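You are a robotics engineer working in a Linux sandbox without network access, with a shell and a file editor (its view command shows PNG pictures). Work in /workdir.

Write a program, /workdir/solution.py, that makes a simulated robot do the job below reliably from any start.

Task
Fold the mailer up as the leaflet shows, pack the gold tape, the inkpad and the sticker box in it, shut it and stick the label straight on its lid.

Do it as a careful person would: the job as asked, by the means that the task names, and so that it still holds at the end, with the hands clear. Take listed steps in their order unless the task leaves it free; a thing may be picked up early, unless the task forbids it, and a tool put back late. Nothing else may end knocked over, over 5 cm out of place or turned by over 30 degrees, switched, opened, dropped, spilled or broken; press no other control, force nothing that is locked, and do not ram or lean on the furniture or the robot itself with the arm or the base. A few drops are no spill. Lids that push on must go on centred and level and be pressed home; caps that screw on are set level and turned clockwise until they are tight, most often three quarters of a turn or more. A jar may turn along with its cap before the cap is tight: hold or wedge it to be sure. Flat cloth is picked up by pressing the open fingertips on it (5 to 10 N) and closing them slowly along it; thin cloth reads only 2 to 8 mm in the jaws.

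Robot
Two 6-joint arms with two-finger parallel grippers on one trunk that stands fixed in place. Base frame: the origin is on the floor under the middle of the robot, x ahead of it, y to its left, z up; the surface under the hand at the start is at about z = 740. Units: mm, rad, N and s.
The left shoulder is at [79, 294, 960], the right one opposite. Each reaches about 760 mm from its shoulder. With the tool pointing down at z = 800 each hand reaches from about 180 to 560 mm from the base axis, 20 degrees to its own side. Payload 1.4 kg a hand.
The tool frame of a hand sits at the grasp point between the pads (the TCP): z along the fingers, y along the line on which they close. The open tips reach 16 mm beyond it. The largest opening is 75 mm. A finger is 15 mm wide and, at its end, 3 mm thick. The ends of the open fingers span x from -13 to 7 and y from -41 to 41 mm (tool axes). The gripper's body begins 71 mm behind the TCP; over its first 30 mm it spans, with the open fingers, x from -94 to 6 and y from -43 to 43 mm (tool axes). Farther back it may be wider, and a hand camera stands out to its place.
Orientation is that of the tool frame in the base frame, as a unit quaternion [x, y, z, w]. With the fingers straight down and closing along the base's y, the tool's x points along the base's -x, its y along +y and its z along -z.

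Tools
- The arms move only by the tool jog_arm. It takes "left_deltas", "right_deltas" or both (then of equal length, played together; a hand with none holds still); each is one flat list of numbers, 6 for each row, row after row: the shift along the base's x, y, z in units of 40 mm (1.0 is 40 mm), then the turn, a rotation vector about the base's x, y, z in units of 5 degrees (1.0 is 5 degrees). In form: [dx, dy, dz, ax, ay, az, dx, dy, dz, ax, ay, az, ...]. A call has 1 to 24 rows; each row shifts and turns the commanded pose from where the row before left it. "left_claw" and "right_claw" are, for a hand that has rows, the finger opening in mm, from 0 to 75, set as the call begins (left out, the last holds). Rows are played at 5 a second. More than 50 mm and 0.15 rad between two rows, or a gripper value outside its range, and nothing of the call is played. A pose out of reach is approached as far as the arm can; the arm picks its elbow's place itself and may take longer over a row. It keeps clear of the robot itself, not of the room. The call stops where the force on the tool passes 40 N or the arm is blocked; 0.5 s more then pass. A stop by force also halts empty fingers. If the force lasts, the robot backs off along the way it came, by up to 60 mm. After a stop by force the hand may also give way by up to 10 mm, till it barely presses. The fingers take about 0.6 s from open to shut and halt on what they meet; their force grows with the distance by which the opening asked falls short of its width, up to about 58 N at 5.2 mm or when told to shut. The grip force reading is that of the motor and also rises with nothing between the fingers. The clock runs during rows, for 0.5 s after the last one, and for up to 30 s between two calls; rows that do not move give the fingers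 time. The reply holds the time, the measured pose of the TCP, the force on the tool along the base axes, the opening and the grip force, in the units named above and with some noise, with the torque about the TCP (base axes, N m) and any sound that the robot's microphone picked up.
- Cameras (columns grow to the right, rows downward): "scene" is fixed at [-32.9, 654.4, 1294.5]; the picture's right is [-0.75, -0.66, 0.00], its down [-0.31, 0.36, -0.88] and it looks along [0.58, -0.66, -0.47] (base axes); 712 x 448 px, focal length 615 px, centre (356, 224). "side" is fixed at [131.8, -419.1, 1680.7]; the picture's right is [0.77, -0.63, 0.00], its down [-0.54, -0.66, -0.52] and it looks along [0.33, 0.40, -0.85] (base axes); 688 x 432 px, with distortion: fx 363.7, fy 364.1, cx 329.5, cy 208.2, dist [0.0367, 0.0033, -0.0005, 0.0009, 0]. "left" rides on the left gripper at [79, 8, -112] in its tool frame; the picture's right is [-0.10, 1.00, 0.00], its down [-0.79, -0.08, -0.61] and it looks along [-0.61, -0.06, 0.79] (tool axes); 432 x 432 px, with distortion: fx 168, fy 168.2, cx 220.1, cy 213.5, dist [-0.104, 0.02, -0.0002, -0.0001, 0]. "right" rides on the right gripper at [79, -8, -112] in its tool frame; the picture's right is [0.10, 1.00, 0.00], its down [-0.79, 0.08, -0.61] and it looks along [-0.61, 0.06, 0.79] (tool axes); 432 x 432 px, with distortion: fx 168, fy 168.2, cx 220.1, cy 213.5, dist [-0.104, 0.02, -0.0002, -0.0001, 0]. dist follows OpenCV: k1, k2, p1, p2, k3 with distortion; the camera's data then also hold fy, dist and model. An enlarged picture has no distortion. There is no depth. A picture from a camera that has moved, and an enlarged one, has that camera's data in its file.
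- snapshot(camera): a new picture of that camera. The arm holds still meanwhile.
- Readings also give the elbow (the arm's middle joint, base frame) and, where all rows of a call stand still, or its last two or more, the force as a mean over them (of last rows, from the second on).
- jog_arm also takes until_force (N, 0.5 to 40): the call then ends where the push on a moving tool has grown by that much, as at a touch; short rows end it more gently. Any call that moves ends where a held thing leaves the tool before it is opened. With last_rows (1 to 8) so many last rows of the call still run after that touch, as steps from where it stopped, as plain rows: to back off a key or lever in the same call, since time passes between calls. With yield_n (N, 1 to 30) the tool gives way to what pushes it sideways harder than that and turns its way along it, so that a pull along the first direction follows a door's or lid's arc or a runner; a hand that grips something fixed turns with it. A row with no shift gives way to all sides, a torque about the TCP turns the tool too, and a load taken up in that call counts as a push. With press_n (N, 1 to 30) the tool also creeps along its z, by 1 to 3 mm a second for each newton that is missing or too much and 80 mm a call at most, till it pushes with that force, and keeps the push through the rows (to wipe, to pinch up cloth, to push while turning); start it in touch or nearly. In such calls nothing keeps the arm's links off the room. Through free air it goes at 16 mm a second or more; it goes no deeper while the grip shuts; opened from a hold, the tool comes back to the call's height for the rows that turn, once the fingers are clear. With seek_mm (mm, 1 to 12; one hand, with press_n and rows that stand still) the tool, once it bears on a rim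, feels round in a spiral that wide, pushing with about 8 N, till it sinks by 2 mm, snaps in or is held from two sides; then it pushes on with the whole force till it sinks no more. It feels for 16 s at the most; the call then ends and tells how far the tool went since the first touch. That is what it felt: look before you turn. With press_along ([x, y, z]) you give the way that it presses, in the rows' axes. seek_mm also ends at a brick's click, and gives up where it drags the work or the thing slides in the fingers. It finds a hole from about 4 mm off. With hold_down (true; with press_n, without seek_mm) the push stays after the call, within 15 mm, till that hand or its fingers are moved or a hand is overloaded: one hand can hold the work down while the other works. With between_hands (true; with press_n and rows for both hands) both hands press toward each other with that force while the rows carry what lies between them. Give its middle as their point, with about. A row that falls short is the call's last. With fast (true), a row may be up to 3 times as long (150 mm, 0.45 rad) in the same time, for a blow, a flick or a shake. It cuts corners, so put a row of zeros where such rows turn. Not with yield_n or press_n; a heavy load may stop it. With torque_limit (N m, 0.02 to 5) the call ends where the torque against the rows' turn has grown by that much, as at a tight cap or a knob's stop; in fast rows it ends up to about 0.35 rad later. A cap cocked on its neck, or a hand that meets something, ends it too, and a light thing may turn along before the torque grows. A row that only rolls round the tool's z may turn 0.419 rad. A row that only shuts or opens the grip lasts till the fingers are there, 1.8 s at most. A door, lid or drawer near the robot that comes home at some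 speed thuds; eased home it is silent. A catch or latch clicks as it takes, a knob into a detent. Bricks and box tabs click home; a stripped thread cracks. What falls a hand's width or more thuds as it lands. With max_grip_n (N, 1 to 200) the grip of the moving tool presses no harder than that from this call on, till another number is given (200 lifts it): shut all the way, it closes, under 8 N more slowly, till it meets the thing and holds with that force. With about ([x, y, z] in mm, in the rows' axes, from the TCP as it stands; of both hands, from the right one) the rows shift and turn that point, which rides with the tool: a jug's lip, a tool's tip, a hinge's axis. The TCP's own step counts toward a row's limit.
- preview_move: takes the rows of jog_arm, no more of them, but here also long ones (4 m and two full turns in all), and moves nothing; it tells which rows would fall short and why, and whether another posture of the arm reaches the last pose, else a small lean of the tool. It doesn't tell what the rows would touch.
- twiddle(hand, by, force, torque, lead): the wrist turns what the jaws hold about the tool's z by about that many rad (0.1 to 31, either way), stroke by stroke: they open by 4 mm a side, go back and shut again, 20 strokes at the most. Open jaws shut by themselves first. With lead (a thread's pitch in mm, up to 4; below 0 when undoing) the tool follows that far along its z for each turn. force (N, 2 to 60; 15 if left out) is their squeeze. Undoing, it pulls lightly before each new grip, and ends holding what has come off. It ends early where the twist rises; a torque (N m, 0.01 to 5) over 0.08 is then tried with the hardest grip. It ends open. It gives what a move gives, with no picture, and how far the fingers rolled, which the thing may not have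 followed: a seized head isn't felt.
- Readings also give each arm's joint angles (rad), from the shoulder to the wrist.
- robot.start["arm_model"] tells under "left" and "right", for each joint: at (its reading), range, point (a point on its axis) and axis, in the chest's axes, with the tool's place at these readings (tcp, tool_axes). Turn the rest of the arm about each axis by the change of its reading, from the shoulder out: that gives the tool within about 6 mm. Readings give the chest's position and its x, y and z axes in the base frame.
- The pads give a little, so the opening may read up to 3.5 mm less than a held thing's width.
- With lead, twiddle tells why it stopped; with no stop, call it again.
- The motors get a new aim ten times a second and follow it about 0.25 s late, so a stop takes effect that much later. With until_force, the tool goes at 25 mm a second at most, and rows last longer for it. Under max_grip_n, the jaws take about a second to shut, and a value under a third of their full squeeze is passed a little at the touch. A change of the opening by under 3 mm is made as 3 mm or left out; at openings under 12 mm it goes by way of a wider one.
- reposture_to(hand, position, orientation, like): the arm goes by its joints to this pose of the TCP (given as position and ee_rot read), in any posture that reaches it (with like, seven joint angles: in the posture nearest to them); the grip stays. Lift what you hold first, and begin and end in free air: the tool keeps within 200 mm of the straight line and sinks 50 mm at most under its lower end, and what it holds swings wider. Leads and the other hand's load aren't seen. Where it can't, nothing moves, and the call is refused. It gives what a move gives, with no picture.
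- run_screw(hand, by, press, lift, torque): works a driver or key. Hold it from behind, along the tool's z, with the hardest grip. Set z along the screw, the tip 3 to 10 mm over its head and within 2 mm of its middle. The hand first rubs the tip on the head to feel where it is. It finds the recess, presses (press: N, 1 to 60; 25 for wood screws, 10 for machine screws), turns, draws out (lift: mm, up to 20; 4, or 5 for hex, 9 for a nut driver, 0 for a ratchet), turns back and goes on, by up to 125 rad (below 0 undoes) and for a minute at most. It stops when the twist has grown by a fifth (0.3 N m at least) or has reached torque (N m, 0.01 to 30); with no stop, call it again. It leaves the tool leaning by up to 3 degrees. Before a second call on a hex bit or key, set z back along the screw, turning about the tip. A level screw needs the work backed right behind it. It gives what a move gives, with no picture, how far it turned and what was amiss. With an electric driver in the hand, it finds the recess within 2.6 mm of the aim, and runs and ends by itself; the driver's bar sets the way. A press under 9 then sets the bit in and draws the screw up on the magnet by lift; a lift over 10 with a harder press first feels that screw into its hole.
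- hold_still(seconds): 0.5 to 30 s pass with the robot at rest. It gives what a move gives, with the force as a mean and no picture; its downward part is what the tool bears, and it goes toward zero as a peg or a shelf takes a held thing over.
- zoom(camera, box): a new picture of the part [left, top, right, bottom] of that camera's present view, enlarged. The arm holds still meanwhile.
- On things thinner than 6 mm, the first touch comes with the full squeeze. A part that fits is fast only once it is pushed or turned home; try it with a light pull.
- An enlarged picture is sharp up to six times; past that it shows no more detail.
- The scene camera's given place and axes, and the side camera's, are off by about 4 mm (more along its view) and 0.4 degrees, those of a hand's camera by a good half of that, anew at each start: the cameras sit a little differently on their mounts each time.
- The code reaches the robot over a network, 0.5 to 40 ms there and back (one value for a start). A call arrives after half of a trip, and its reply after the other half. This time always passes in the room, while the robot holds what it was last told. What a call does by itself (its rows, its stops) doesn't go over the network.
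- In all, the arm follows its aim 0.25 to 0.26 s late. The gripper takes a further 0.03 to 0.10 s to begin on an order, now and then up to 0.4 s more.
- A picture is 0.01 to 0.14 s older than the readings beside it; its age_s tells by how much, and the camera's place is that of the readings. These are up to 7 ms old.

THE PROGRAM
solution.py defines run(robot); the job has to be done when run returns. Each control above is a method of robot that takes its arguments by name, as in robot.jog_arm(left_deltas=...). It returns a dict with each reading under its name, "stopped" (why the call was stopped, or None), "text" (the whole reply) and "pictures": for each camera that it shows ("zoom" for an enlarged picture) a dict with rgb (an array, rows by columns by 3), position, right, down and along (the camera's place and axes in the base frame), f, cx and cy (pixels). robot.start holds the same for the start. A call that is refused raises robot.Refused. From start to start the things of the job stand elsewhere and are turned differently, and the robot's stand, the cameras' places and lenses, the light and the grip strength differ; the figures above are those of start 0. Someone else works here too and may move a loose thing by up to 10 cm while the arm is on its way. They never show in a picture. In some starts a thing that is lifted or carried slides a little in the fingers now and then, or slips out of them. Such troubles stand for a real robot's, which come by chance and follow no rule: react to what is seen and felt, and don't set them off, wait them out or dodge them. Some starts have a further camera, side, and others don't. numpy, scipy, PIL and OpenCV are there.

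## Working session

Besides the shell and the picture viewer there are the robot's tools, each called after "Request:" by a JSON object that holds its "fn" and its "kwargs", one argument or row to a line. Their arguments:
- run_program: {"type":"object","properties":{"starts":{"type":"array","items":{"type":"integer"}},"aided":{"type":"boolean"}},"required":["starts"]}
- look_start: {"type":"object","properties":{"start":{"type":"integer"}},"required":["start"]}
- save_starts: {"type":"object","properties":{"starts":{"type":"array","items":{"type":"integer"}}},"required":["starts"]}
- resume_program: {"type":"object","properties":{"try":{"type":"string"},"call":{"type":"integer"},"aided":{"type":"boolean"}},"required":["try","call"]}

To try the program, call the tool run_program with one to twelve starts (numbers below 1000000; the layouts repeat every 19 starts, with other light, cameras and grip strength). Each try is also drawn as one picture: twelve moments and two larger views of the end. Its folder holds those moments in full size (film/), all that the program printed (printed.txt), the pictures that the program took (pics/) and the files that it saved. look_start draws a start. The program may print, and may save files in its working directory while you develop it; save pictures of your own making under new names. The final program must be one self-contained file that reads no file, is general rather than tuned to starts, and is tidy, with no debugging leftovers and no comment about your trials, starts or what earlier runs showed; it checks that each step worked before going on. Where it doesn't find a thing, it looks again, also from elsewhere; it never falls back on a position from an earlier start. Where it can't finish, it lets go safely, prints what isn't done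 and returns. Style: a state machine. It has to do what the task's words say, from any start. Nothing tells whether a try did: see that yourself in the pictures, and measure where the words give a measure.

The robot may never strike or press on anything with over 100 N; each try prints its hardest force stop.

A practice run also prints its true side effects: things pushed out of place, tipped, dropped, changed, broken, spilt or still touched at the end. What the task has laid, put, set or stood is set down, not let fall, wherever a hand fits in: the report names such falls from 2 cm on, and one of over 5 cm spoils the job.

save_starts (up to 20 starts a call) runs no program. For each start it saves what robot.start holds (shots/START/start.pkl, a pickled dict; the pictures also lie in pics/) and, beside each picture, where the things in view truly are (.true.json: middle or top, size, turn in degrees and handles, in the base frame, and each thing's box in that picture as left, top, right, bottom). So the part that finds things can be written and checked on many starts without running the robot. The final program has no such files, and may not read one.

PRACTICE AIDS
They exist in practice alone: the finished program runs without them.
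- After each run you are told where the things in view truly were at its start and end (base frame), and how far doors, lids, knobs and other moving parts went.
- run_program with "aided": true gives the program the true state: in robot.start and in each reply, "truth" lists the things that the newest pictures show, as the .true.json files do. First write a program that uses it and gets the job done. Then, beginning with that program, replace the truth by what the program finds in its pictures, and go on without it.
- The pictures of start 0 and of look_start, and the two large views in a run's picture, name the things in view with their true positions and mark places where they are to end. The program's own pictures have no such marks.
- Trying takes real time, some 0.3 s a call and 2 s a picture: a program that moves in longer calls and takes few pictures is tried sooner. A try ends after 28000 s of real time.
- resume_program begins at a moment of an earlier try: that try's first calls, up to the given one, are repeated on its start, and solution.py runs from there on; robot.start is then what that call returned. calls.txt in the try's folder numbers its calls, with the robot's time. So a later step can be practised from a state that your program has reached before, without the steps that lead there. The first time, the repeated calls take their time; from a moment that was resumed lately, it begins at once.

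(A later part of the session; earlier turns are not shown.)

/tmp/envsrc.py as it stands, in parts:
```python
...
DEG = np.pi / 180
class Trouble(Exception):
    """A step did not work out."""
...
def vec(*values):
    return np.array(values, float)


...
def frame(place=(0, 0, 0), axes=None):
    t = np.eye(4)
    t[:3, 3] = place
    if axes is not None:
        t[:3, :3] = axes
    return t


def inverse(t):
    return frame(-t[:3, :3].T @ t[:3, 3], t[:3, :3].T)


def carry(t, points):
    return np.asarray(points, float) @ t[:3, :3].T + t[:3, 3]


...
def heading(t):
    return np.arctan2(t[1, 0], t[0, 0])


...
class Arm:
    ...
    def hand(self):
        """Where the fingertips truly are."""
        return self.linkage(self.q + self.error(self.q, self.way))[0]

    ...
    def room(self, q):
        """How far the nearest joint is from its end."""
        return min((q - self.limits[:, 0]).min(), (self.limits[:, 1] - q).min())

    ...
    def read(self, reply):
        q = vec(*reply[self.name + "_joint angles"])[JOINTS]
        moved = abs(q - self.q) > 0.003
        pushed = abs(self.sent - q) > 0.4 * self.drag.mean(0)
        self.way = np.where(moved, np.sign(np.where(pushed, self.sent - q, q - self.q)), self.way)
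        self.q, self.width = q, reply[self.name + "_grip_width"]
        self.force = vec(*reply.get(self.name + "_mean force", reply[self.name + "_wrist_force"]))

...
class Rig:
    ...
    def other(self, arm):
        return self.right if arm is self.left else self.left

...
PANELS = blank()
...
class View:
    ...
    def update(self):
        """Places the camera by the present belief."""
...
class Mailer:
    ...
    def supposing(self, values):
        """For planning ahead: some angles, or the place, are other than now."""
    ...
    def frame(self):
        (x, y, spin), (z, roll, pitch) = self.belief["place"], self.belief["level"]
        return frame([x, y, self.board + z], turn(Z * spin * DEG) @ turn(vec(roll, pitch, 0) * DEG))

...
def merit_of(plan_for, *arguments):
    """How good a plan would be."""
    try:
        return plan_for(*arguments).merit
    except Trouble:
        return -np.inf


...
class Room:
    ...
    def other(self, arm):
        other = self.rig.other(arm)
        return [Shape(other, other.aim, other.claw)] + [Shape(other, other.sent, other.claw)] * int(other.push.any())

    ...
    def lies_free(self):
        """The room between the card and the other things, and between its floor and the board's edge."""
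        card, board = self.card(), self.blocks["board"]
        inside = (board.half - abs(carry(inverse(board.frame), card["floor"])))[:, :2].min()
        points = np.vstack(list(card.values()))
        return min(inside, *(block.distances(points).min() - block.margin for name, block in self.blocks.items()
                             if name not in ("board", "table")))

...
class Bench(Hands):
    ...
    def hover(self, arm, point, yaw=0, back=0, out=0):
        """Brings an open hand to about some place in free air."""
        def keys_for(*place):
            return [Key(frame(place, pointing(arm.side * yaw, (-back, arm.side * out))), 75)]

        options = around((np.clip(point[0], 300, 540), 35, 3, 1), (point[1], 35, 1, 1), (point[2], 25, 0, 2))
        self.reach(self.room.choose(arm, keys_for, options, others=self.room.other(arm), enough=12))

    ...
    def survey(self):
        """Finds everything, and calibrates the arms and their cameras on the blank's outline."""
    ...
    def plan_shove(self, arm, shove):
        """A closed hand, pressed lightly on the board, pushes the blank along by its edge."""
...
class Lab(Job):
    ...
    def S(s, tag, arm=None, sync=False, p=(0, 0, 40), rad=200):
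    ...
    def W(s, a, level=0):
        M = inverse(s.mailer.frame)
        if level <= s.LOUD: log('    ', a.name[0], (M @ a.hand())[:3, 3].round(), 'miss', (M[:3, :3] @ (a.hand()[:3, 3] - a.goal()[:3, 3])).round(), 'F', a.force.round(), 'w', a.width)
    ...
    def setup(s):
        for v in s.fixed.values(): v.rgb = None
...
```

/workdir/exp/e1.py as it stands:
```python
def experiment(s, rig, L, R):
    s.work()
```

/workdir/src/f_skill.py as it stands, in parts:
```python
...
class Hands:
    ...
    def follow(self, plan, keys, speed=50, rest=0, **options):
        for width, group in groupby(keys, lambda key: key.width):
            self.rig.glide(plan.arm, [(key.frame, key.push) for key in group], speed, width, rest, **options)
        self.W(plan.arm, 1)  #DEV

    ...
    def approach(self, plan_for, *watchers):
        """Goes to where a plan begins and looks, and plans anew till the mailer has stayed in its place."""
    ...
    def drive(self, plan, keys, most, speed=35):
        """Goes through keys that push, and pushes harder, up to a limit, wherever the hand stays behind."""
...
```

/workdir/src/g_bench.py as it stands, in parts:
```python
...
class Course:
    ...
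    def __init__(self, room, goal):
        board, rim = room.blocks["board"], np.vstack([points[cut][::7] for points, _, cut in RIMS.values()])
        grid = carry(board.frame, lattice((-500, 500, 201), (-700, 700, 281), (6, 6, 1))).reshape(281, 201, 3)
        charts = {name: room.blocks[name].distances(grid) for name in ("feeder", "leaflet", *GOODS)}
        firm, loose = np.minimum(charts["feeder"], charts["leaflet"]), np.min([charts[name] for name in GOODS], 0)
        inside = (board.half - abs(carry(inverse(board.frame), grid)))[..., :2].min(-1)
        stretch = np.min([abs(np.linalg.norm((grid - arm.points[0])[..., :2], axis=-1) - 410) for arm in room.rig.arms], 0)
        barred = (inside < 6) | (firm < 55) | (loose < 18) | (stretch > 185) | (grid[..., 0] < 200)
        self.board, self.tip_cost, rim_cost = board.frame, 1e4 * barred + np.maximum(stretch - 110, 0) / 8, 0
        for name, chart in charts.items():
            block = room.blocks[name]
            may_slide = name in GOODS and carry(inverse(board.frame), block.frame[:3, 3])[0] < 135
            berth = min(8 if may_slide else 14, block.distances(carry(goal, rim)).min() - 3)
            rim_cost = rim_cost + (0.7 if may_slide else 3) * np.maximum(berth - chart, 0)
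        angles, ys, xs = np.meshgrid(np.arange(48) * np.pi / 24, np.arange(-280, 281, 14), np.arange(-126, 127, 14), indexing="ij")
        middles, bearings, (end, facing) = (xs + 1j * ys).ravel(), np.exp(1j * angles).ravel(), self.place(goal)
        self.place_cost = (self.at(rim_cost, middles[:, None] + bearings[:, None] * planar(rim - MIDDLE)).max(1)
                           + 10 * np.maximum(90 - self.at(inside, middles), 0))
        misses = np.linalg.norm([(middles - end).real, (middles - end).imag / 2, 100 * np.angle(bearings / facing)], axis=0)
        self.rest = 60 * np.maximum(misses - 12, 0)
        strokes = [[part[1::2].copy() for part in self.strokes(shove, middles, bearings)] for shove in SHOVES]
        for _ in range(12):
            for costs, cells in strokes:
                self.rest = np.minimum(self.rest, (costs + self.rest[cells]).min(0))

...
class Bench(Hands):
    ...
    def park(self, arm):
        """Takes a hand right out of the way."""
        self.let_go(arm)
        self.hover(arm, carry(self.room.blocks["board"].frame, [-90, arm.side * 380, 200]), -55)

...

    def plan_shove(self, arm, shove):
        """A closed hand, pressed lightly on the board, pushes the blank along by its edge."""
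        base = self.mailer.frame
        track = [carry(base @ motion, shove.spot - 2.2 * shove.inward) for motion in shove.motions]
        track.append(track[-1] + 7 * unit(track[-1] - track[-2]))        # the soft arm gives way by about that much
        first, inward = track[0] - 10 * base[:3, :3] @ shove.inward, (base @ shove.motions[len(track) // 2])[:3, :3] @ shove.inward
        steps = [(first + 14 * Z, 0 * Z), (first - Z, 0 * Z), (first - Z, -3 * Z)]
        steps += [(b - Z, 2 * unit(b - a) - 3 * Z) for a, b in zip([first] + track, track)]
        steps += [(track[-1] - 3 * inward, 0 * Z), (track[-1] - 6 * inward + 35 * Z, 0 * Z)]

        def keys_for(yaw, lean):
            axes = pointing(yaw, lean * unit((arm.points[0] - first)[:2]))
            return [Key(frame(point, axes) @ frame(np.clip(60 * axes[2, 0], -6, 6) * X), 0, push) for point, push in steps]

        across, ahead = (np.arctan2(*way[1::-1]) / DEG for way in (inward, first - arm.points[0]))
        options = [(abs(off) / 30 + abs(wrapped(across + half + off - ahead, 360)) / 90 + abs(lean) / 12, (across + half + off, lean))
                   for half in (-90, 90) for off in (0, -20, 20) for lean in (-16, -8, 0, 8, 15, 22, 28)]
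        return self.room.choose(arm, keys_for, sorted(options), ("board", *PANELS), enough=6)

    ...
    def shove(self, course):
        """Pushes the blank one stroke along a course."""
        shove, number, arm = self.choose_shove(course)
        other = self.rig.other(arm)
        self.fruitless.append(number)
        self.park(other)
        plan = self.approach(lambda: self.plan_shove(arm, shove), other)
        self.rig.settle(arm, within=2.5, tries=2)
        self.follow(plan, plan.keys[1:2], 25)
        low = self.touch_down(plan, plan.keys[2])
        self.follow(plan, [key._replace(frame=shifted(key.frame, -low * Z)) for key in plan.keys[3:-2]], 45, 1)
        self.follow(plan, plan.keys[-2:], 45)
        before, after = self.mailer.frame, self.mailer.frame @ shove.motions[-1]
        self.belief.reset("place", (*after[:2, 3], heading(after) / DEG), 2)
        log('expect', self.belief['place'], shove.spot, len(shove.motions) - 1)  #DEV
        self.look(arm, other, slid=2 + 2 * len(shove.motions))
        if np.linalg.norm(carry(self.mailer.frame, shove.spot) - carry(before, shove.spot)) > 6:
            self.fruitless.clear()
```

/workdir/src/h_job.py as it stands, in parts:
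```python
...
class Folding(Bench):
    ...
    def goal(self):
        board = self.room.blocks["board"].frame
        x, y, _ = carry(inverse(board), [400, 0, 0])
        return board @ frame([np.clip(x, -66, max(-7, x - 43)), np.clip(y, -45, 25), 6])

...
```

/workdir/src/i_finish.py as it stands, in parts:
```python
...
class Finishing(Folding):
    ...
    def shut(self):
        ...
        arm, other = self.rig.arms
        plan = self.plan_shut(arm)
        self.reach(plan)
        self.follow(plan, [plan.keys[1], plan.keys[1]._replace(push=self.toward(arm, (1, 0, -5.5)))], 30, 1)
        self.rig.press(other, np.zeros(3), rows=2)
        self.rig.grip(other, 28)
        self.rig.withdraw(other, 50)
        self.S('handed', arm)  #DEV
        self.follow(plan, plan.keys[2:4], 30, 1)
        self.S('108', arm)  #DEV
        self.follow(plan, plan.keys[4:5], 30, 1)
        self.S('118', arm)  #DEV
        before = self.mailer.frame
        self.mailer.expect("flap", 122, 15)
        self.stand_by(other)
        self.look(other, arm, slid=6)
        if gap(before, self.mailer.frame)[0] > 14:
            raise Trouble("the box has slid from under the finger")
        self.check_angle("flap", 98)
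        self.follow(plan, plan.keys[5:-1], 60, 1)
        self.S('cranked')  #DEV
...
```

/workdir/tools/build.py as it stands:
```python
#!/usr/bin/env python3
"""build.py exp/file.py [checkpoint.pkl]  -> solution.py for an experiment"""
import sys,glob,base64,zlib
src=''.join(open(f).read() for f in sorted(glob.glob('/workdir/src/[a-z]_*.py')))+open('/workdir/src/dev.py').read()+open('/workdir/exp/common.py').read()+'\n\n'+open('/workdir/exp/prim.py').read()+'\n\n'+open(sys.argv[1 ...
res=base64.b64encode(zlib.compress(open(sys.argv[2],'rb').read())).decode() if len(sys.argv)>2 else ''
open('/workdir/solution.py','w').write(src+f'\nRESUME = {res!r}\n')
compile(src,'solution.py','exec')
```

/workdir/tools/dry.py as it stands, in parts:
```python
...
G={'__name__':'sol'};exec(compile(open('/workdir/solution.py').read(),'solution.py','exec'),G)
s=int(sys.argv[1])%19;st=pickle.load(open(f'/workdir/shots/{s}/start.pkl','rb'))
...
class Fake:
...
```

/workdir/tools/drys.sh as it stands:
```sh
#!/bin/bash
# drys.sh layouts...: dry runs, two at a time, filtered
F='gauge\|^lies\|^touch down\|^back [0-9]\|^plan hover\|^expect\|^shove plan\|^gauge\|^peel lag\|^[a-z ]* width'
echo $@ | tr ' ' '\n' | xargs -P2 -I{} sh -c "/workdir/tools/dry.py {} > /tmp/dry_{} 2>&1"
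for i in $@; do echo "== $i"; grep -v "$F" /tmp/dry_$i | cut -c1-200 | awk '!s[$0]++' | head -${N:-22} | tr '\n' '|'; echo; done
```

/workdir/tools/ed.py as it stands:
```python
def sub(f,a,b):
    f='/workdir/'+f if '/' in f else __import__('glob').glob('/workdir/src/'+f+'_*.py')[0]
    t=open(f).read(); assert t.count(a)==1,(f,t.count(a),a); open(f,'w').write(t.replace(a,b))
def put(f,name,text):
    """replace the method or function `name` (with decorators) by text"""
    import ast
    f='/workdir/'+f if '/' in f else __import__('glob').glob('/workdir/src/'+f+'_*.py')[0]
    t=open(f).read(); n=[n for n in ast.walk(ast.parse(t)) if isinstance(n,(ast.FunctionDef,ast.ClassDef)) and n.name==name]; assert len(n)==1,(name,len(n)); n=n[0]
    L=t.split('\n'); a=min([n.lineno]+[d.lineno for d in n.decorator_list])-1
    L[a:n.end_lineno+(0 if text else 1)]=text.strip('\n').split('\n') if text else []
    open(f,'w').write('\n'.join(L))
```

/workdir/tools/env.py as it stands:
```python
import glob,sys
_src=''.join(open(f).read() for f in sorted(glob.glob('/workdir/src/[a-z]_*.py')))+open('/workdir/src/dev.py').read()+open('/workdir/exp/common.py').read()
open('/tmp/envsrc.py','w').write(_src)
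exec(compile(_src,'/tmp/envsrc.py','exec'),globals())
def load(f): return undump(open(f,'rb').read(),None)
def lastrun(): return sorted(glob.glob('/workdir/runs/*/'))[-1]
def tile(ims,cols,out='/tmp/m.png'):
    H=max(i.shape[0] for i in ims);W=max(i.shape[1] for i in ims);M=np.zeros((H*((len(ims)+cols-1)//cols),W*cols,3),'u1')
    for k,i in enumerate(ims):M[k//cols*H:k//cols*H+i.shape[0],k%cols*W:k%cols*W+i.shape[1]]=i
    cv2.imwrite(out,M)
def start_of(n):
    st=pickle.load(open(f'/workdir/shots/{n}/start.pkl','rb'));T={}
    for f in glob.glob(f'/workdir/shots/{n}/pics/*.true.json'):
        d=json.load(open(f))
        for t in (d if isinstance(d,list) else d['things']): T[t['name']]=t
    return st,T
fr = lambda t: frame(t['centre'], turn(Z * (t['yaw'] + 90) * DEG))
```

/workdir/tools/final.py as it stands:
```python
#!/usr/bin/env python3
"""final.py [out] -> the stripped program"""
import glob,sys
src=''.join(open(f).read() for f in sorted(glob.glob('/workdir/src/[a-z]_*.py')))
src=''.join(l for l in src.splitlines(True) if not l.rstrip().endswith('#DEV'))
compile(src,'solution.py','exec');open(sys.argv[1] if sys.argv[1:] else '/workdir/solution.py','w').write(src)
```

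```bash
cd /workdir; cat > /tmp/e.py <<'EOF'
exec(open('/workdir/tools/ed.py').read())
sub('i','''        self.follow(plan, plan.keys[2:4], 30, 1)
        self.S('108', arm)  #DEV
        self.follow(plan, plan.keys[4:5], 30, 1)
        self.S('118', arm)  #DEV
''','''        self.drive(plan, plan.keys[2:5], 10, 30)
        self.S('118', arm); self.W(arm, 0)  #DEV
        if not -14 < (arm.hand() - plan.keys[4].frame)[2, 3] < 8:
            raise Trouble("the finger has slipped on the flap")
''')
EOF
python3 /tmp/e.py; tools/build.py exp/e1.py; time N=70 tools/drys.sh 8 12 9 5 | grep -o "^== [0-9]*\|plan [^|]*\|place \[[^|]*\|place None[^|]*\|TROUBLE[^|]*\|dry done[^|]*\|Traceback.*" | tr '\n' '|' | sed 's/|==/\n==/g'
```

```text
== 8|plan plan_shove r [(-inf, ('reach', 0), [-3.0, 0.0])] (-inf, ('reach', 0), [17.0, 28.0])|plan plan_shove r [91.9,0] room -1 trunk 2|place [405,170,0] 2.7|place [355,50,-12] 2.9|place [330,215,12] -8.0|plan plan_lay l [-6,-44,-90,8] room -4 card 2|plan plan_lay l [(-26.0, ('card', 2), [-3.0, 0.0, -90.0, 0.0])] (-21.0, ('card', 2), [-6.0, -4.0, -82.0, 0.0])|place [405,20,40] 5.7|place [405,50,0] 3.7|plan plan_grip r [66,25] room -1 other arm 1|place [430,50,0] 4.6|dry done 925 s; cpu 197
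== 12|plan plan_shove r [90.3,-16] room -0 trunk 2|place [380,80,-12] 4.4|place [405,80,0] 3.6|place [380,185,12] -0.5|plan plan_lay l [-6,-44,-90,8] room -4 card 2|plan plan_lay l [(-25.0, ('card', 2), [-3.0, 0.0, -90.0, 0.0])] (-20.0, ('card', 2), [-6.0, 0.0, -82.0, 0.0])|place [405,20,40] 5.7|place [380,-10,-12] 3.7|plan plan_grip r [66,25] room -0 other arm 1|place [430,80,0] 2.3|dry done 932 s; cpu 282
== 9|plan plan_shove r [(-inf, ('reach', 0), [27.0, 0.0])] (-inf, ('reach', 16), [7.0, 28.0])|plan plan_shove r [(-inf, ('reach', 6), [97.0, 0.0])] (-20.0, ('trunk', 2), [77.0, 8.0])|plan plan_shove r [90.3,-16] room -1 trunk 2|place [405,50,0] 5.7|place [405,20,0] 4.5|place [380,110,12] 2.2|plan plan_lay l [(-19.0, ('card', 2), [-3.0, 5.0, -90.0, 0.0])] (-14.0, ('card', 2), [-6.0, 5.0, -82.0, 0.0])|place [405,20,40] 5.8|place [405,20,0] 4.5|place [455,35,0] -3.2|plan plan_dabs l [-80,8] room -1 aim 3|plan plan_dabs l [-80,8] room -1 aim 3|plan plan_dabs l [-80,8] room -1 aim 3|dry done 975 s; cpu 313
== 5|place [430,20,0] 5.7|place [405,50,0] 4.2|place [405,80,0] 3.6|plan plan_lay l [(-22.0, ('card', 2), [-3.0, -42.0, -90.0, 8.0])] (-9.0, ('card', 2), [-6.0, -38.0, -82.0, 12.0])|place [455,20,40] 2.6|place [430,20,0] 4.2|plan plan_grip r [66,25] room -1 other arm 1|place [430,50,0] 4.1|dry done 872 s; cpu 96|
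real	8m30.586s
user	14m42.807s
sys	0m1.755s
```

```bash
cd /workdir; for s in 84 88 85; do echo == $s; grep -n "^place \|^== .*ears\|^plan \|no plan" runs/099_start$s/log.txt | cut -c1-110 | head -24 | tr '\n' '|'; echo; done; grep -v "gauge\|^lies\|^touch" /tmp/dry_8 | cut -c1-220 | sed -n 1,60p | grep -v "^shove plan\|^expect\|^placed" | head -30
```

```text
== 84
12:no plan plan_shove r [(-inf, ('reach', 0), [2.0, 0.0])] (-inf, ('reach', 0), [22.0, 28.0])|24:plan plan_hold r [103,15,-100,31] room -1 card 12|27:plan plan_hold r [103,15,-100,31] room -1 card 12|34:place [355,110,-12] -0.0|47:== left_ears 201 t 378|51:place [355,20,-12] 3.5|75:== right_ears 306 t 556|79:place [330,215,12] -9.5|80:plan plan_sweep r [-8,5,24] room -1 feeder 0|88:plan plan_sweep r [-8,5,24] room -0 feeder 0|98:plan plan_latch r [-8,24] room -2 joints 6|111:place [405,20,40] 3.5|138:place [405,20,12] 5.7|139:no plan plan_grip r [(-20.0, ('other arm', 3), [50.0, 25.0])] (-9.0, ('other arm', 1), [66.0, 25.0])|141:no plan plan_grip r [(-21.0, ('other arm', 1), [50.0, 25.0])] (-10.0, ('other arm', 1), [66.0, 25.0])|145:place [405,20,12] 9.7|146:no plan plan_grip r [(-21.0, ('other arm', 1), [50.0, 25.0])] (-9.0, ('other arm', 1), [66.0, 25.0])|148:no plan plan_grip r [(-21.0, ('other arm', 1), [50.0, 25.0])] (-10.0, ('other arm', 1), [66.0, 25.0])|152:place [405,20,12] 13.7|153:no plan plan_grip r [(-20.0, ('other arm', 1), [50.0, 25.0])] (-9.0, ('other arm', 1), [66.0, 25.0])|155:no plan plan_grip r [(-21.0, ('other arm', 1), [50.0, 25.0])] (-9.0, ('other arm', 1), [66.0, 25.0])|159:place [405,20,12] 14.0|160:no plan plan_grip r [(-23.0, ('other arm', 1), [50.0, 25.0])] (-11.0, ('other arm', 3), [66.0, 25.0])|162:no plan plan_grip r [(-24.0, ('other arm', 1), [50.0, 25.0])] (-11.0, ('other arm',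 1), [66.0, 25.0])|
== 88
18:no plan plan_shove l [(-33.0, ('trunk', 6), [-4.0, 0.0])] (-23.0, ('trunk', 5), [-24.0, -8.0])|19:no plan plan_shove r [(-44.0, ('trunk', 1), [-4.0, 0.0])] (-29.0, ('trunk', 6), [16.0, -16.0])|21:plan plan_shove r [-180.1,15] room -1 trunk 3|27:no plan plan_shove r [(-24.0, ('trunk', 2), [90.0, 0.0])] (-14.0, ('trunk', 2), [90.0, -16.0])|33:plan plan_hold r [103,0,-110,37] room -4 feeder 13|40:plan plan_hold r [111,0,-100,31] room -4 other arm 0|47:plan plan_hold r [103,0,-110,37] room -4 feeder 14|54:plan plan_hold r [107,0,-110,31] room -3 other arm 0|57:plan plan_hold r [107,0,-110,31] room -3 aim 1|59:plan plan_hold r [107,0,-110,31] room -3 aim 1|65:place [380,80,0] 1.2|78:== left_ears 269 t 570|82:place [405,80,0] 3.6|107:== right_ears 377 t 754|111:place [405,185,12] -0.7|139:place [405,20,40] -0.3|166:place [405,20,0] 6.0|167:plan plan_grip r [66,25] room -6 other arm 1|169:plan plan_grip r [66,25] room -6 other arm 1|173:place [405,20,0] 10.0|174:no plan plan_grip r [(-17.0, ('other arm', 1), [50.0, 25.0])] (-7.0, ('other arm', 1), [66.0, 25.0])|176:no plan plan_grip r [(-16.0, ('other arm', 1), [50.0, 25.0])] (-7.0, ('other arm', 1), [66.0, 25.0])|180:place [405,20,0] 14.0|181:no plan plan_grip r [(-17.0, ('other arm', 1), [50.0, 25.0])] (-8.0, ('other arm', 1), [66.0, 25.0])|
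== 85
18:no plan plan_shove l [(-31.0, ('trunk', 11), [-40.0, 0.0])] (-10.0, ('trunk', 11), [-60.0, 0.0])|25:no plan plan_shove l [(-43.0, ('trunk', 4), [-46.0, 0.0])] (-16.0, ('trunk', 1), [-66.0, -16.0])|26:no plan plan_shove r [(-55.0, ('trunk', 2), [134.0, 0.0])] (-28.0, ('trunk', 2), [114.0, -16.0])|34:no plan plan_shove l [(-44.0, ('trunk', 4), [-46.0, 0.0])] (-15.0, ('trunk', 1), [-66.0, -16.0])|35:no plan plan_shove r [(-55.0, ('trunk', 2), [134.0, 0.0])] (-28.0, ('trunk', 2), [114.0, -16.0])|37:no plan plan_shove l [(-44.0, ('trunk', 4), [-46.0, 0.0])] (-15.0, ('trunk', 1), [-66.0, -16.0])|38:no plan plan_shove r [(-55.0, ('trunk', 2), [134.0, 0.0])] (-28.0, ('trunk', 2), [114.0, -16.0])|46:no plan plan_shove l [(-44.0, ('trunk', 4), [-47.0, 0.0])] (-15.0, ('trunk', 1), [-67.0, -16.0])|47:no plan plan_shove r [(-55.0, ('trunk', 2), [133.0, 0.0])] (-28.0, ('trunk', 2), [113.0, -16.0])|49:no plan plan_shove l [(-44.0, ('trunk', 4), [-47.0, 0.0])] (-15.0, ('trunk', 1), [-67.0, -16.0])|50:no plan plan_shove r [(-55.0, ('trunk', 2), [133.0, 0.0])] (-28.0, ('trunk', 2), [113.0, -16.0])|77:no plan plan_shove l [(-44.0, ('trunk', 4), [-48.0, 0.0])] (-14.0, ('trunk', 1), [-68.0, -16.0])|78:no plan plan_shove r [(-55.0, ('trunk', 2), [132.0, 0.0])] (-27.0, ('trunk', 2), [112.0, -16.0])|80:no plan plan_shove l [(-44.0, ('trunk', 4), [-48.0, 0.0])] (-14.0, ('trunk', 1), [-68.0, -16.0])|81:no plan plan_shove r [(-55.0, ('trunk', 2), [132.0, 0.0])] (-27.0, ('trunk', 2), [112.0, -16.0])|83:no plan plan_shove l [(-44.0, ('trunk', 3), [-48.0, 0.0])] (-14.0, ('trunk', 1), [-68.0, -16.0])|84:no plan plan_shove r [(-55.0, ('trunk', 2), [132.0, 0.0])] (-27.0, ('trunk', 2), [112.0, -16.0])|102:no plan plan_shove r [(-inf, ('reach', 0), [39.0, 0.0])] (-inf, ('reach', 6), [19.0, 28.0])|109:plan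 plan_shove l [-87.5,28] room -2 joints 0|116:no plan plan_shove r [(-inf, ('reach', 6), [97.0, 0.0])] (-18.0, ('trunk', 2), [77.0, 15.0])|134:place [405,20,12] 4.1|147:== left_ears 377 t 649|151:place [405,20,0] 4.3|176:== right_ears 485 t 833|
survey; arrange; placed [315,128,0] edge 10
no plan plan_shove r [(-inf, ('reach', 0), [-3.0, 0.0])] (-inf, ('reach', 0), [17.0, 28.0])
    near other left [8. 0.] row 26 of 28
    near other left [8. 0.] row 0 of 4
    near other left [14.  7.] row 4 of 6
    near other left [-13. -21.] row 4 of 6
plan plan_shove r [91.9,0] room -1 trunk 2
    near other right [-10.   3.] row 0 of 12
raise_walls; hoist [45,25,62]
place [405,170,0] 2.7
place [355,50,-12] 2.9
left_wall; back 86 front 87
place [330,215,12] -8.0
right_wall; back 89 front 90
right_tab; find_goods; turn_box; plan plan_lay l [-6,-44,-90,8] room -4 card 2
no plan plan_lay l [(-26.0, ('card', 2), [-3.0, 0.0, -90.0, 0.0])] (-21.0, ('card', 2), [-6.0, -4.0, -82.0, 0.0])
place [405,20,40] 5.7
first_good; lies [396.5,262.5] [416.3,282.5]
gold tape width 40 [-4,18,0,68]
second_good; lies [310,358.6] [333.6,382.2]
inkpad width 40 [6,18,0,62]
third_good; lies [292,134.9] [320.4,163.3]
sticker box width 40 [19,18,0,72]
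left_wing; place [405,50,0] 3.7
plan plan_grip r [66,25] room -1 other arm 1
right_wing; place [430,50,0] 4.6
place_box; flap; lid by hand 0.0
lid; peel_label; peel lag 0
peel lag 0
peel lag 0
```

```bash
cd /workdir; sed -n 1,32p /tmp/dry_8 | cut -c1-150; grep -c "near other" /tmp/dry_12 /tmp/dry_9 /tmp/dry_5; grep "near other" /tmp/dry_12 /tmp/dry_9 /tmp/dry_5 | head -20
```

```text
survey; arrange; placed [315,128,0] edge 10
shove plan 223
no plan plan_shove r [(-inf, ('reach', 0), [-3.0, 0.0])] (-inf, ('reach', 0), [17.0, 28.0])
touch down 8
expect [321.8,109,-3.4] [30,197.5,0] 2
placed [321.8,109,-3.4] edge 20
shove plan 210
    near other left [8. 0.] row 26 of 28
    near other left [8. 0.] row 0 of 4
touch down 8
    near other left [14.  7.] row 4 of 6
    near other left [-13. -21.] row 4 of 6
expect [327.5,108.6,-0.8] [-47,-176,0] 1
placed [327.5,108.6,-0.8] edge 23
shove plan 120
plan plan_shove r [91.9,0] room -1 trunk 2
    near other right [-10.   3.] row 0 of 12
touch down 8
expect [379.1,89.6,2.8] [-102.3,28,0] 4
placed [379.1,89.6,2.8] edge 72
raise_walls; hoist [45,25,62]
place [405,170,0] 2.7
front_wall; #54 gauge front 65.0 1.00 true None
#61 gauge front 88 1.00 true None
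back_wall; left_ears; #69 gauge left front ear -12.0 1.00 true None
#69 gauge left back ear -10.0 1.00 true None
place [355,50,-12] 2.9
#78 gauge left front ear 88 1.00 true None
#78 gauge left back ear 88 1.00 true None
left_wall; back 86 front 87
left_tab; right_ears; #89 gauge right front ear -12.0 1.00 true None
#89 gauge right back ear -10.0 1.00 true None
/tmp/dry_12:1
/tmp/dry_9:3
/tmp/dry_5:0
/tmp/dry_12:lay_label;     near other right [ 3. 10.] row 0 of 3
/tmp/dry_9:    near other left [-1. 11.] row 6 of 9
/tmp/dry_9:    near other right [-10.   3.] row 0 of 3
/tmp/dry_9:    near other right [ 6. 25.] row 2 of 12
```

```bash
cd /workdir; cat > /tmp/e.py <<'EOF'
exec(open('/workdir/tools/ed.py').read())
sub('g','''        self.hover(arm, carry(self.room.blocks["board"].frame, [-90, arm.side * 380, 200]), -55)''',
'''        x, y, z = carry(self.room.blocks["board"].frame, [-90, arm.side * 380, 200])
        self.hover(arm, vec(x, arm.side * max(arm.side * y, 390), z), -55)''')
sub('g','def plan_shove(self, arm, shove):','def plan_shove(self, arm, shove, others=()):')
sub('g','("board", *PANELS), enough=6)','("board", *PANELS), others, 6)')
sub('g','self.approach(lambda: self.plan_shove(arm, shove), other)','self.approach(lambda: self.plan_shove(arm, shove, self.room.other(arm)), other)')
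EOF
python3 /tmp/e.py; tools/build.py exp/e1.py; cat > tools/dsum.sh <<'EOF'
#!/bin/bash
# dsum.sh layouts: summary of the last dry runs
for i in $@; do echo -n "L$i shoves $(grep -c '^expect' /tmp/dry_$i): "; grep -o "near other [^r]*r[^r]*\]\|near other left[^r]*\|plan plan[^|]*room.*\|place \[.*\|place None.*\|TROUBLE.*\|dry done.*\|Traceback.*" /tmp/dry_$i | cut -c1-90 | awk '!s[$0]++' | sed 's/plan plan_//' | tr '\n' '|'; echo; done
EOF
chmod +x tools/dsum.sh; (tools/drys.sh 8 1 17 13 2 10 0 7 4 11 > /dev/null 2>&1 &) ; sleep 570
```

```text
(no output)
```

```bash
cd /workdir; pgrep -fa dry.py | head; tools/dsum.sh 8 1 17 13 2 10 0 7 4 11
```

```text
L8 shoves 3: shove r [91.9,0] room -1 trunk 2|place [405,170,0] 2.7|place [355,50,-12] 2.9|place [330,215,12] -8.0|lay l [-6,-44,-90,8] room -4 card 2|place [405,20,40] 5.7|place [405,50,0] 3.7|grip r [66,25] room -1 other arm 1|place [430,50,0] 4.6|dry done 924 s; cpu 178|
L1 shoves 8: place [405,-10,0] 5.7|place [405,20,0] 4.5|place [405,50,0] 4.2|place [430,20,40] 5.4|place [405,20,0] 4.8|dry done 1029 s; cpu 98|
L17 shoves 9: hold r [92,0,-79,43] room -4 feeder 1|TROUBLE sol.Trouble: the right hand has no clear way raise_walls:1919 hoist:1902 stand_by:|place [405,50,0] 7.3|place [405,20,0] 4.5|place [405,-70,0] 2.9|place [455,20,40] 2.6|grip r [66,25] room -1 other arm 1|place [405,20,0] 4.8|dry done 1053 s; cpu 158|
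L13 shoves 0: place [430,50,0] 5.0|place [430,20,0] 4.2|place [430,50,0] 3.8|place [480,20,40] 4.1|place [430,50,0] 4.1|dry done 887 s; cpu 80|
L2 shoves 7: shove r [-194.9,28] room -1 joints 0|place [430,20,0] 5.7|place [405,20,-12] 4.2|place [405,80,-12] 3.2|place [405,20,40] 5.7|place [405,20,0] 4.5|place [430,50,0] 4.1|dry done 996 s; cpu 213|
L10 shoves 21: hold r [103,15,-90,31] room -6 aim 1|hold r [103,15,-90,31] room -6 feeder 16|hold r [103,0,-100,37] room -4 feeder 16|TROUBLE sol.Trouble: the blank does not come into place arrange:1876|hold r [103,15,-110,37] room -5 aim 1|hold r [103,15,-110,37] room -2 feeder 16|place [380,80,-12] 4.4|place [405,20,0] 4.5|place [405,155,0] 1.0|place [405,20,40] 5.7|place [380,-10,0] 4.1|grip r [66,25] room -1 other arm 2|place [405,20,0] 4.8|near other right [ 2. 13.]|dry done 1265 s; cpu 644|
L0 shoves 1: place [405,-10,0] 5.7|place [405,20,0] 4.5|lay l [-6,-42,-82,8] room -5 card 2|place [455,20,40] 4.5|grip r [50,35] room -1 other arm 1|near other left [32.  6.] |place [405,20,0] 4.8|dry done 875 s; cpu 110|
L7 shoves 0: hold r [99,15,-90,43] room -3 feeder 1|place [405,-10,0] 5.7|place [405,20,0] 4.5|place [405,50,0] 4.2|lay l [-6,-44,-90,8] room -1 card 2|place [405,20,40] 5.7|place [430,50,0] 4.1|dry done 873 s; cpu 194|
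L4 shoves 4: hold r [103,30,-90,43] room -3 aim 1|place [405,20,12] 5.7|place [405,20,0] 4.5|place [380,80,12] 2.9|place [405,20,40] 5.7|place [405,20,0] 4.8|near other right [ 7. 15.]|dry done 939 s; cpu 155|
L11 shoves 6: shove l [3.1,-16] room -5 trunk 5|shove l [5.5,-16] room -3 trunk 5|shove l [181,0] room -3 trunk 5|hold r [107,30,-90,43] room -4 aim 1|place [405,20,12] 5.7|place [405,20,0] 4.5|place [405,50,-12] 3.8|place [405,20,40] 5.7|place [430,50,0] 3.9|near other right [ 0. 14.]|dry done 970 s; cpu 239|
```

```bash
cd /workdir; grep "^placed\|^expect\|^shove plan\|TROUBLE\|placed" /tmp/dry_10 | sed 's/shove plan/P/; s/^expect \[[^]]*\]/E/; s/placed//' | cut -c1-100 | tr '\n' ' '; echo; echo; grep -v gauge /tmp/dry_17 | sed -n 1,48p | sed 's/shove plan/P/; s/^expect \[[^]]*\]/E/; s/placed//' | cut -c1-260 | grep -v "^touch" | tr '\n' '|'
```

```text
survey; arrange;  [409,106,-94] edge 260 P 621 E [-72,134.7,0] 10  [332.2,110.6,-65.4] edge 128 P 461 E [165,-121.1,0] 8  [361.2,112.7,-42.2] edge 112 P 314 E [-72,134.7,0] 8  [322.7,51.9,-20.5] edge 41 P 230 E [-102.3,28,0] 1  [333,42.8,-19.6] edge 50 P 140 E [-102.3,-28,0] 6  [380.5,0.5,-5.3] edge 82 P 90 E [-72,134.7,0] 1  [382.5,-10.6,-3] edge 82 P 90 E [-72,-134.7,0] 1  [386,0.1,-5.3] edge 88 P 90 E [-72,134.7,0] 1  [383.7,-7.3,-2.4] edge 83 P 90 E [-72,-134.7,0] 1  [382.4,0.4,-5.3] edge 84 P 90 E [-72,134.7,0] 1  [384.3,-10.8,-3] edge 84 P 90 E [-72,-134.7,0] 1  [384.9,-1.8,-5.7] edge 87 P 90 E [-72,134.7,0] 1  [382.5,-9.2,-2.9] edge 82 P 90 E [-72,-134.7,0] 1  [386,1.6,-5.1] edge 87 P 90 E [-72,134.7,0] 1 TROUBLE sol.Trouble: the blank does not come into place arrange:1876 arrange1;  [383.7,-5.8,-2.3] edge 83 P 90 E [-72,134.7,0] 1  [381.7,-13.3,0.6] edge 79 P 91 E [-72,-134.7,0] 1  [384.6,-2.4,-1.7] edge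 83 P 90 E [-72,134.7,0] 1  [382.7,-9.9,1.2] edge 79 P 90 E [-72,-134.7,0] 1  [385.5,1.1,-1.1] edge 83 P 90 E [-72,134.7,0] 1  [383.7,-6.5,1.7] edge 79 P 90 E [-72,-134.7,0] 1  [386.3,4.5,-0.5] edge 83 P 90 E [-72,-134.7,0] 1  [384.8,12.1,-3.4] edge 84 

survey; arrange;  [526,42,118] edge 189|P 955|no plan plan_shove r [(-inf, ('reach', 0), [23.0, 0.0])] (-inf, ('reach', 0), [43.0, 28.0])|E [247,-42,0] 3| [535.5,23.6,110.6] edge 183|P 879|E [-47,176,0] 3| [521.9,32.6,102.1] edge 154|P 831|E [-102.3,76,0] 8| [484.3,84.6,79.9] edge 79|P 667|E [-102.3,76,0] 3| [475.8,107.2,71.6] edge 59|P 601|E [-102.3,76,0] 8| [469.8,171.2,49.4] edge 32|P 436|no plan plan_shove r [(-inf, ('reach', 0), [36.0, 0.0])] (-inf, ('reach', 0), [56.0, 28.0])|E [218,74.5,0] 8| [476.1,141.5,27.3] edge 29|P 288|no plan plan_shove r [(-inf, ('reach', 0), [23.0, 0.0])] (-inf, ('reach', 0), [43.0, 28.0])|E [165,121.1,0] 3| [477.2,118.7,20.2] edge 30|P 237|no plan plan_shove r [(-inf, ('reach', 0), [8.0, 0.0])] (-inf, ('reach', 0), [28.0, 28.0])|E [165,121.1,0] 8| [466.3,59,1.3] edge 29|plan plan_hold r [92,0,-79,43] room -4 feeder 1|P 90|E [-30,-197.5,0] 1| [464.4,66.6,-1.3] edge 29|raise_walls; hoist [45,25,62]|second way: sol.Trouble: the right hand has no clear way travel:1314 way:1289|raise walls: the right hand has no clear way|TROUBLE sol.Trouble: the right hand has no clear way raise_walls:1919 hoist:1902 stand_by:1438 reach:1399 travel:1314 way:1289|place [405,50,0] 7.3|place [405,20,0] 4.5|
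```

```bash
cd /workdir; cat > /tmp/gm.py <<'EOF'
import sys
src=open('/workdir/tools/dry.py').read().split("os.chdir('/tmp')")[0]
L=sys.argv[1]; sys.argv=['x',L]
exec(src)
os.chdir('/tmp');G['DRY']=0;G['log']=lambda *a,**k:0;G['Lab'].mark=lambda *a:0
s=G['Lab'](Fake()); 
try: s.setup()
except Exception as e: pass
s.survey()
globals().update({k:G[k] for k in 'carry inverse frame heading DEG merit_of'.split()})
board=s.room.blocks['board'].frame; g=s.goal(); gx,gy,_=carry(inverse(board),g[:3,3])
out=[]
for y in (-45,-25,-5,15):
    t=board@frame([gx,y,6])
    with s.mailer.supposing({'place':(*t[:2,3],heading(t)/DEG)}):
        out.append('%d(%.0f): %.1f free %.0f'%(y,t[1,3],merit_of(s.plan_raising,s.left),s.room.lies_free()))
print('L'+L,'board',board[:2,3].round(),'goal',g[:2,3].round(),'gy %.0f'%gy,' | '.join(out))
EOF
time (echo 1 2 4 8 9 10 11 12 15 17 | tr ' ' '\n' | xargs -P2 -I{} python3 /tmp/gm.py {} 2>&1 | tail -12)
```

```text
L1 board [502.  21.] goal [437.   3.] gy -14 -45(-28): -inf free 42 | -25(-8): -5.3 free 44 | -5(12): 1.8 free 51 | 15(32): 5.5 free 63
L2 board [401. -10.] goal [394.   0.] gy 10 -45(-54): -inf free -6 | -25(-34): -6.4 free 4 | -5(-14): 2.6 free 9 | 15(6): 4.3 free 9
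L8 board [388. 129.] goal [381.  84.] gy -45 -45(84): 1.5 free -6 | -25(104): 5.6 free 4 | -5(124): 4.6 free 9 | 15(144): 4.3 free 9
L4 board [335. -25.] goal [357.  -1.] gy 24 -45(-70): -inf free -18 | -25(-50): -inf free -18 | -5(-30): 0.9 free -18 | 15(-10): 2.6 free -18
L9 board [336.  11.] goal [357.   2.] gy -9 -45(-35): -6.0 free -17 | -25(-15): -1.3 free -17 | -5(5): 4.3 free -17 | 15(25): 4.5 free -17
L10 board [386.  51.] goal [377.   6.] gy -45 -45(6): -6.3 free -6 | -25(26): 6.2 free 4 | -5(46): 6.9 free 9 | 15(66): 6.9 free 9
L12 board [355.  77.] goal [359.  32.] gy -45 -45(32): -2.2 free -6 | -25(52): 6.2 free -3 | -5(72): 6.9 free -3 | 15(92): 6.9 free -3
L11 board [396.  -8.] goal [389.  -1.] gy 8 -45(-53): -inf free -6 | -25(-33): -inf free 3 | -5(-13): -0.9 free 9 | 15(7): 2.6 free 9
L17 board [519. 120.] goal [455.  73.] gy -45 -45(73): -2.0 free 21 | -25(92): -1.8 free 13 | -5(112): 0.2 free 10 | 15(132): -inf free 7
L15 board [391.  71.] goal [384.  26.] gy -45 -45(26): -6.4 free -6 | -25(46): 6.2 free 4 | -5(66): 6.9 free 2 | 15(86): 6.9 free -4
real	4m7.675s
user	7m43.402s
sys	0m0.496s
```

```bash
cd /workdir; cat > /tmp/e.py <<'EOF'
exec(open('/workdir/tools/ed.py').read())
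sub('h','np.clip(y, -45, 25), 6])','np.clip(y, -10, 20), 6])')
sub('g','(middles - end).imag / 2,','(middles - end).imag / 1.4,')
EOF
python3 /tmp/e.py; cat tools/shv.py | head -50; time (echo 10 17 1 12 | tr ' ' '\n' | xargs -P2 -I{} sh -c 'ls -d runs/099_start* >/dev/null; echo {}')
```

```text
#!/usr/bin/env python3
"""shv.py run seeds [x y yaw]: arranging with a noisy model of the shoves"""
exec(open('/workdir/tools/env.py').read())
import time
log=lambda *a:0
def sim(sh,rnd):
    t=np.eye(4);M=vec(48,0,0)+rnd.normal(0,5,3)*[1,1,0];G=131*np.exp(rnd.normal(0,.08));n=len(sh.motions)-1;lost=rnd.uniform(-3,8)
    if abs(sh.spot[0]-187)<1 and rnd.uniform()<.5: n=min(n,rnd.integers(2,6))
    for i in range(n):
        d=carry(sh.motions[i+1],sh.spot)-carry(sh.motions[i],sh.spot)
        if i==0:d=d*(1-lost/14)
        d=t[:3,:3].T@d; d=sh.inward*(d@sh.inward)+(d-sh.inward*(d@sh.inward))*.8
        r=cross(Z,sh.spot-M); f=np.linalg.solve(np.eye(3)+np.outer(r,r)/G**2,d)
        t=t@shifted(about(M,Z*(r@f)/G**2),f)
    return shifted(t,rnd.normal(0,3,3)*[1,1,0])
s=load(f'/workdir/runs/{sys.argv[1]}/ck_arrange.pkl')[0]
p0=vec(*map(float,sys.argv[3:6])) if sys.argv[3:] else s.belief['place'].copy()
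t0=time.time();C=Course(s.room,s.goal());print(sys.argv[1],p0.round(),'course %.1f s'%(time.time()-t0),'cost',round(min((c+C.rest[k]).min() for c,k in (C.strokes(sh,*C.place(frame([*p0[:2],752],turn(Z*p0[2]*DEG)))) for sh in SHOVES))))
for seed in range(int(sys.argv[2])):
    rnd=np.random.default_rng(seed);s.belief['place'][:]=p0;s.fruitless=[];out=[];near=99
    try:
        while not s.well_placed():
            if len(out)>27: raise Trouble('too many')
            sh,number,arm=s.choose_shove(C); t=s.mailer.frame@sim(sh,rnd); s.belief['place'][:]=(*t[:2,3],heading(t)/DEG)
            pts=np.vstack(list(s.room.card().values())); near=min(near,*[s.room.blocks[n].distances(pts).min() for n in (*GOODS,'feeder')])
            out.append('%.0f,%.0f*%d>%.0f,%.0f,%.0f'%(*sh.spot[:2],len(sh.motions)-1,*s.belief['place']))
        print('  ok',len(out),'near %.0f'%near,*(out if seed==0 else out[-1:]))
    except Trouble as e: print('  FAIL',e,*out[:14])
10
1
17
12
real	0m0.012s
user	0m0.017s
sys	0m0.000s
```

```bash
cd /workdir; tools/build.py exp/e1.py; cp -r src bak/src_102; python3 -m pyflakes solution.py 2>/dev/null | head; tools/final.py /tmp/final.py; wc -l /tmp/final.py
```

```text
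2791 /tmp/final.py
```

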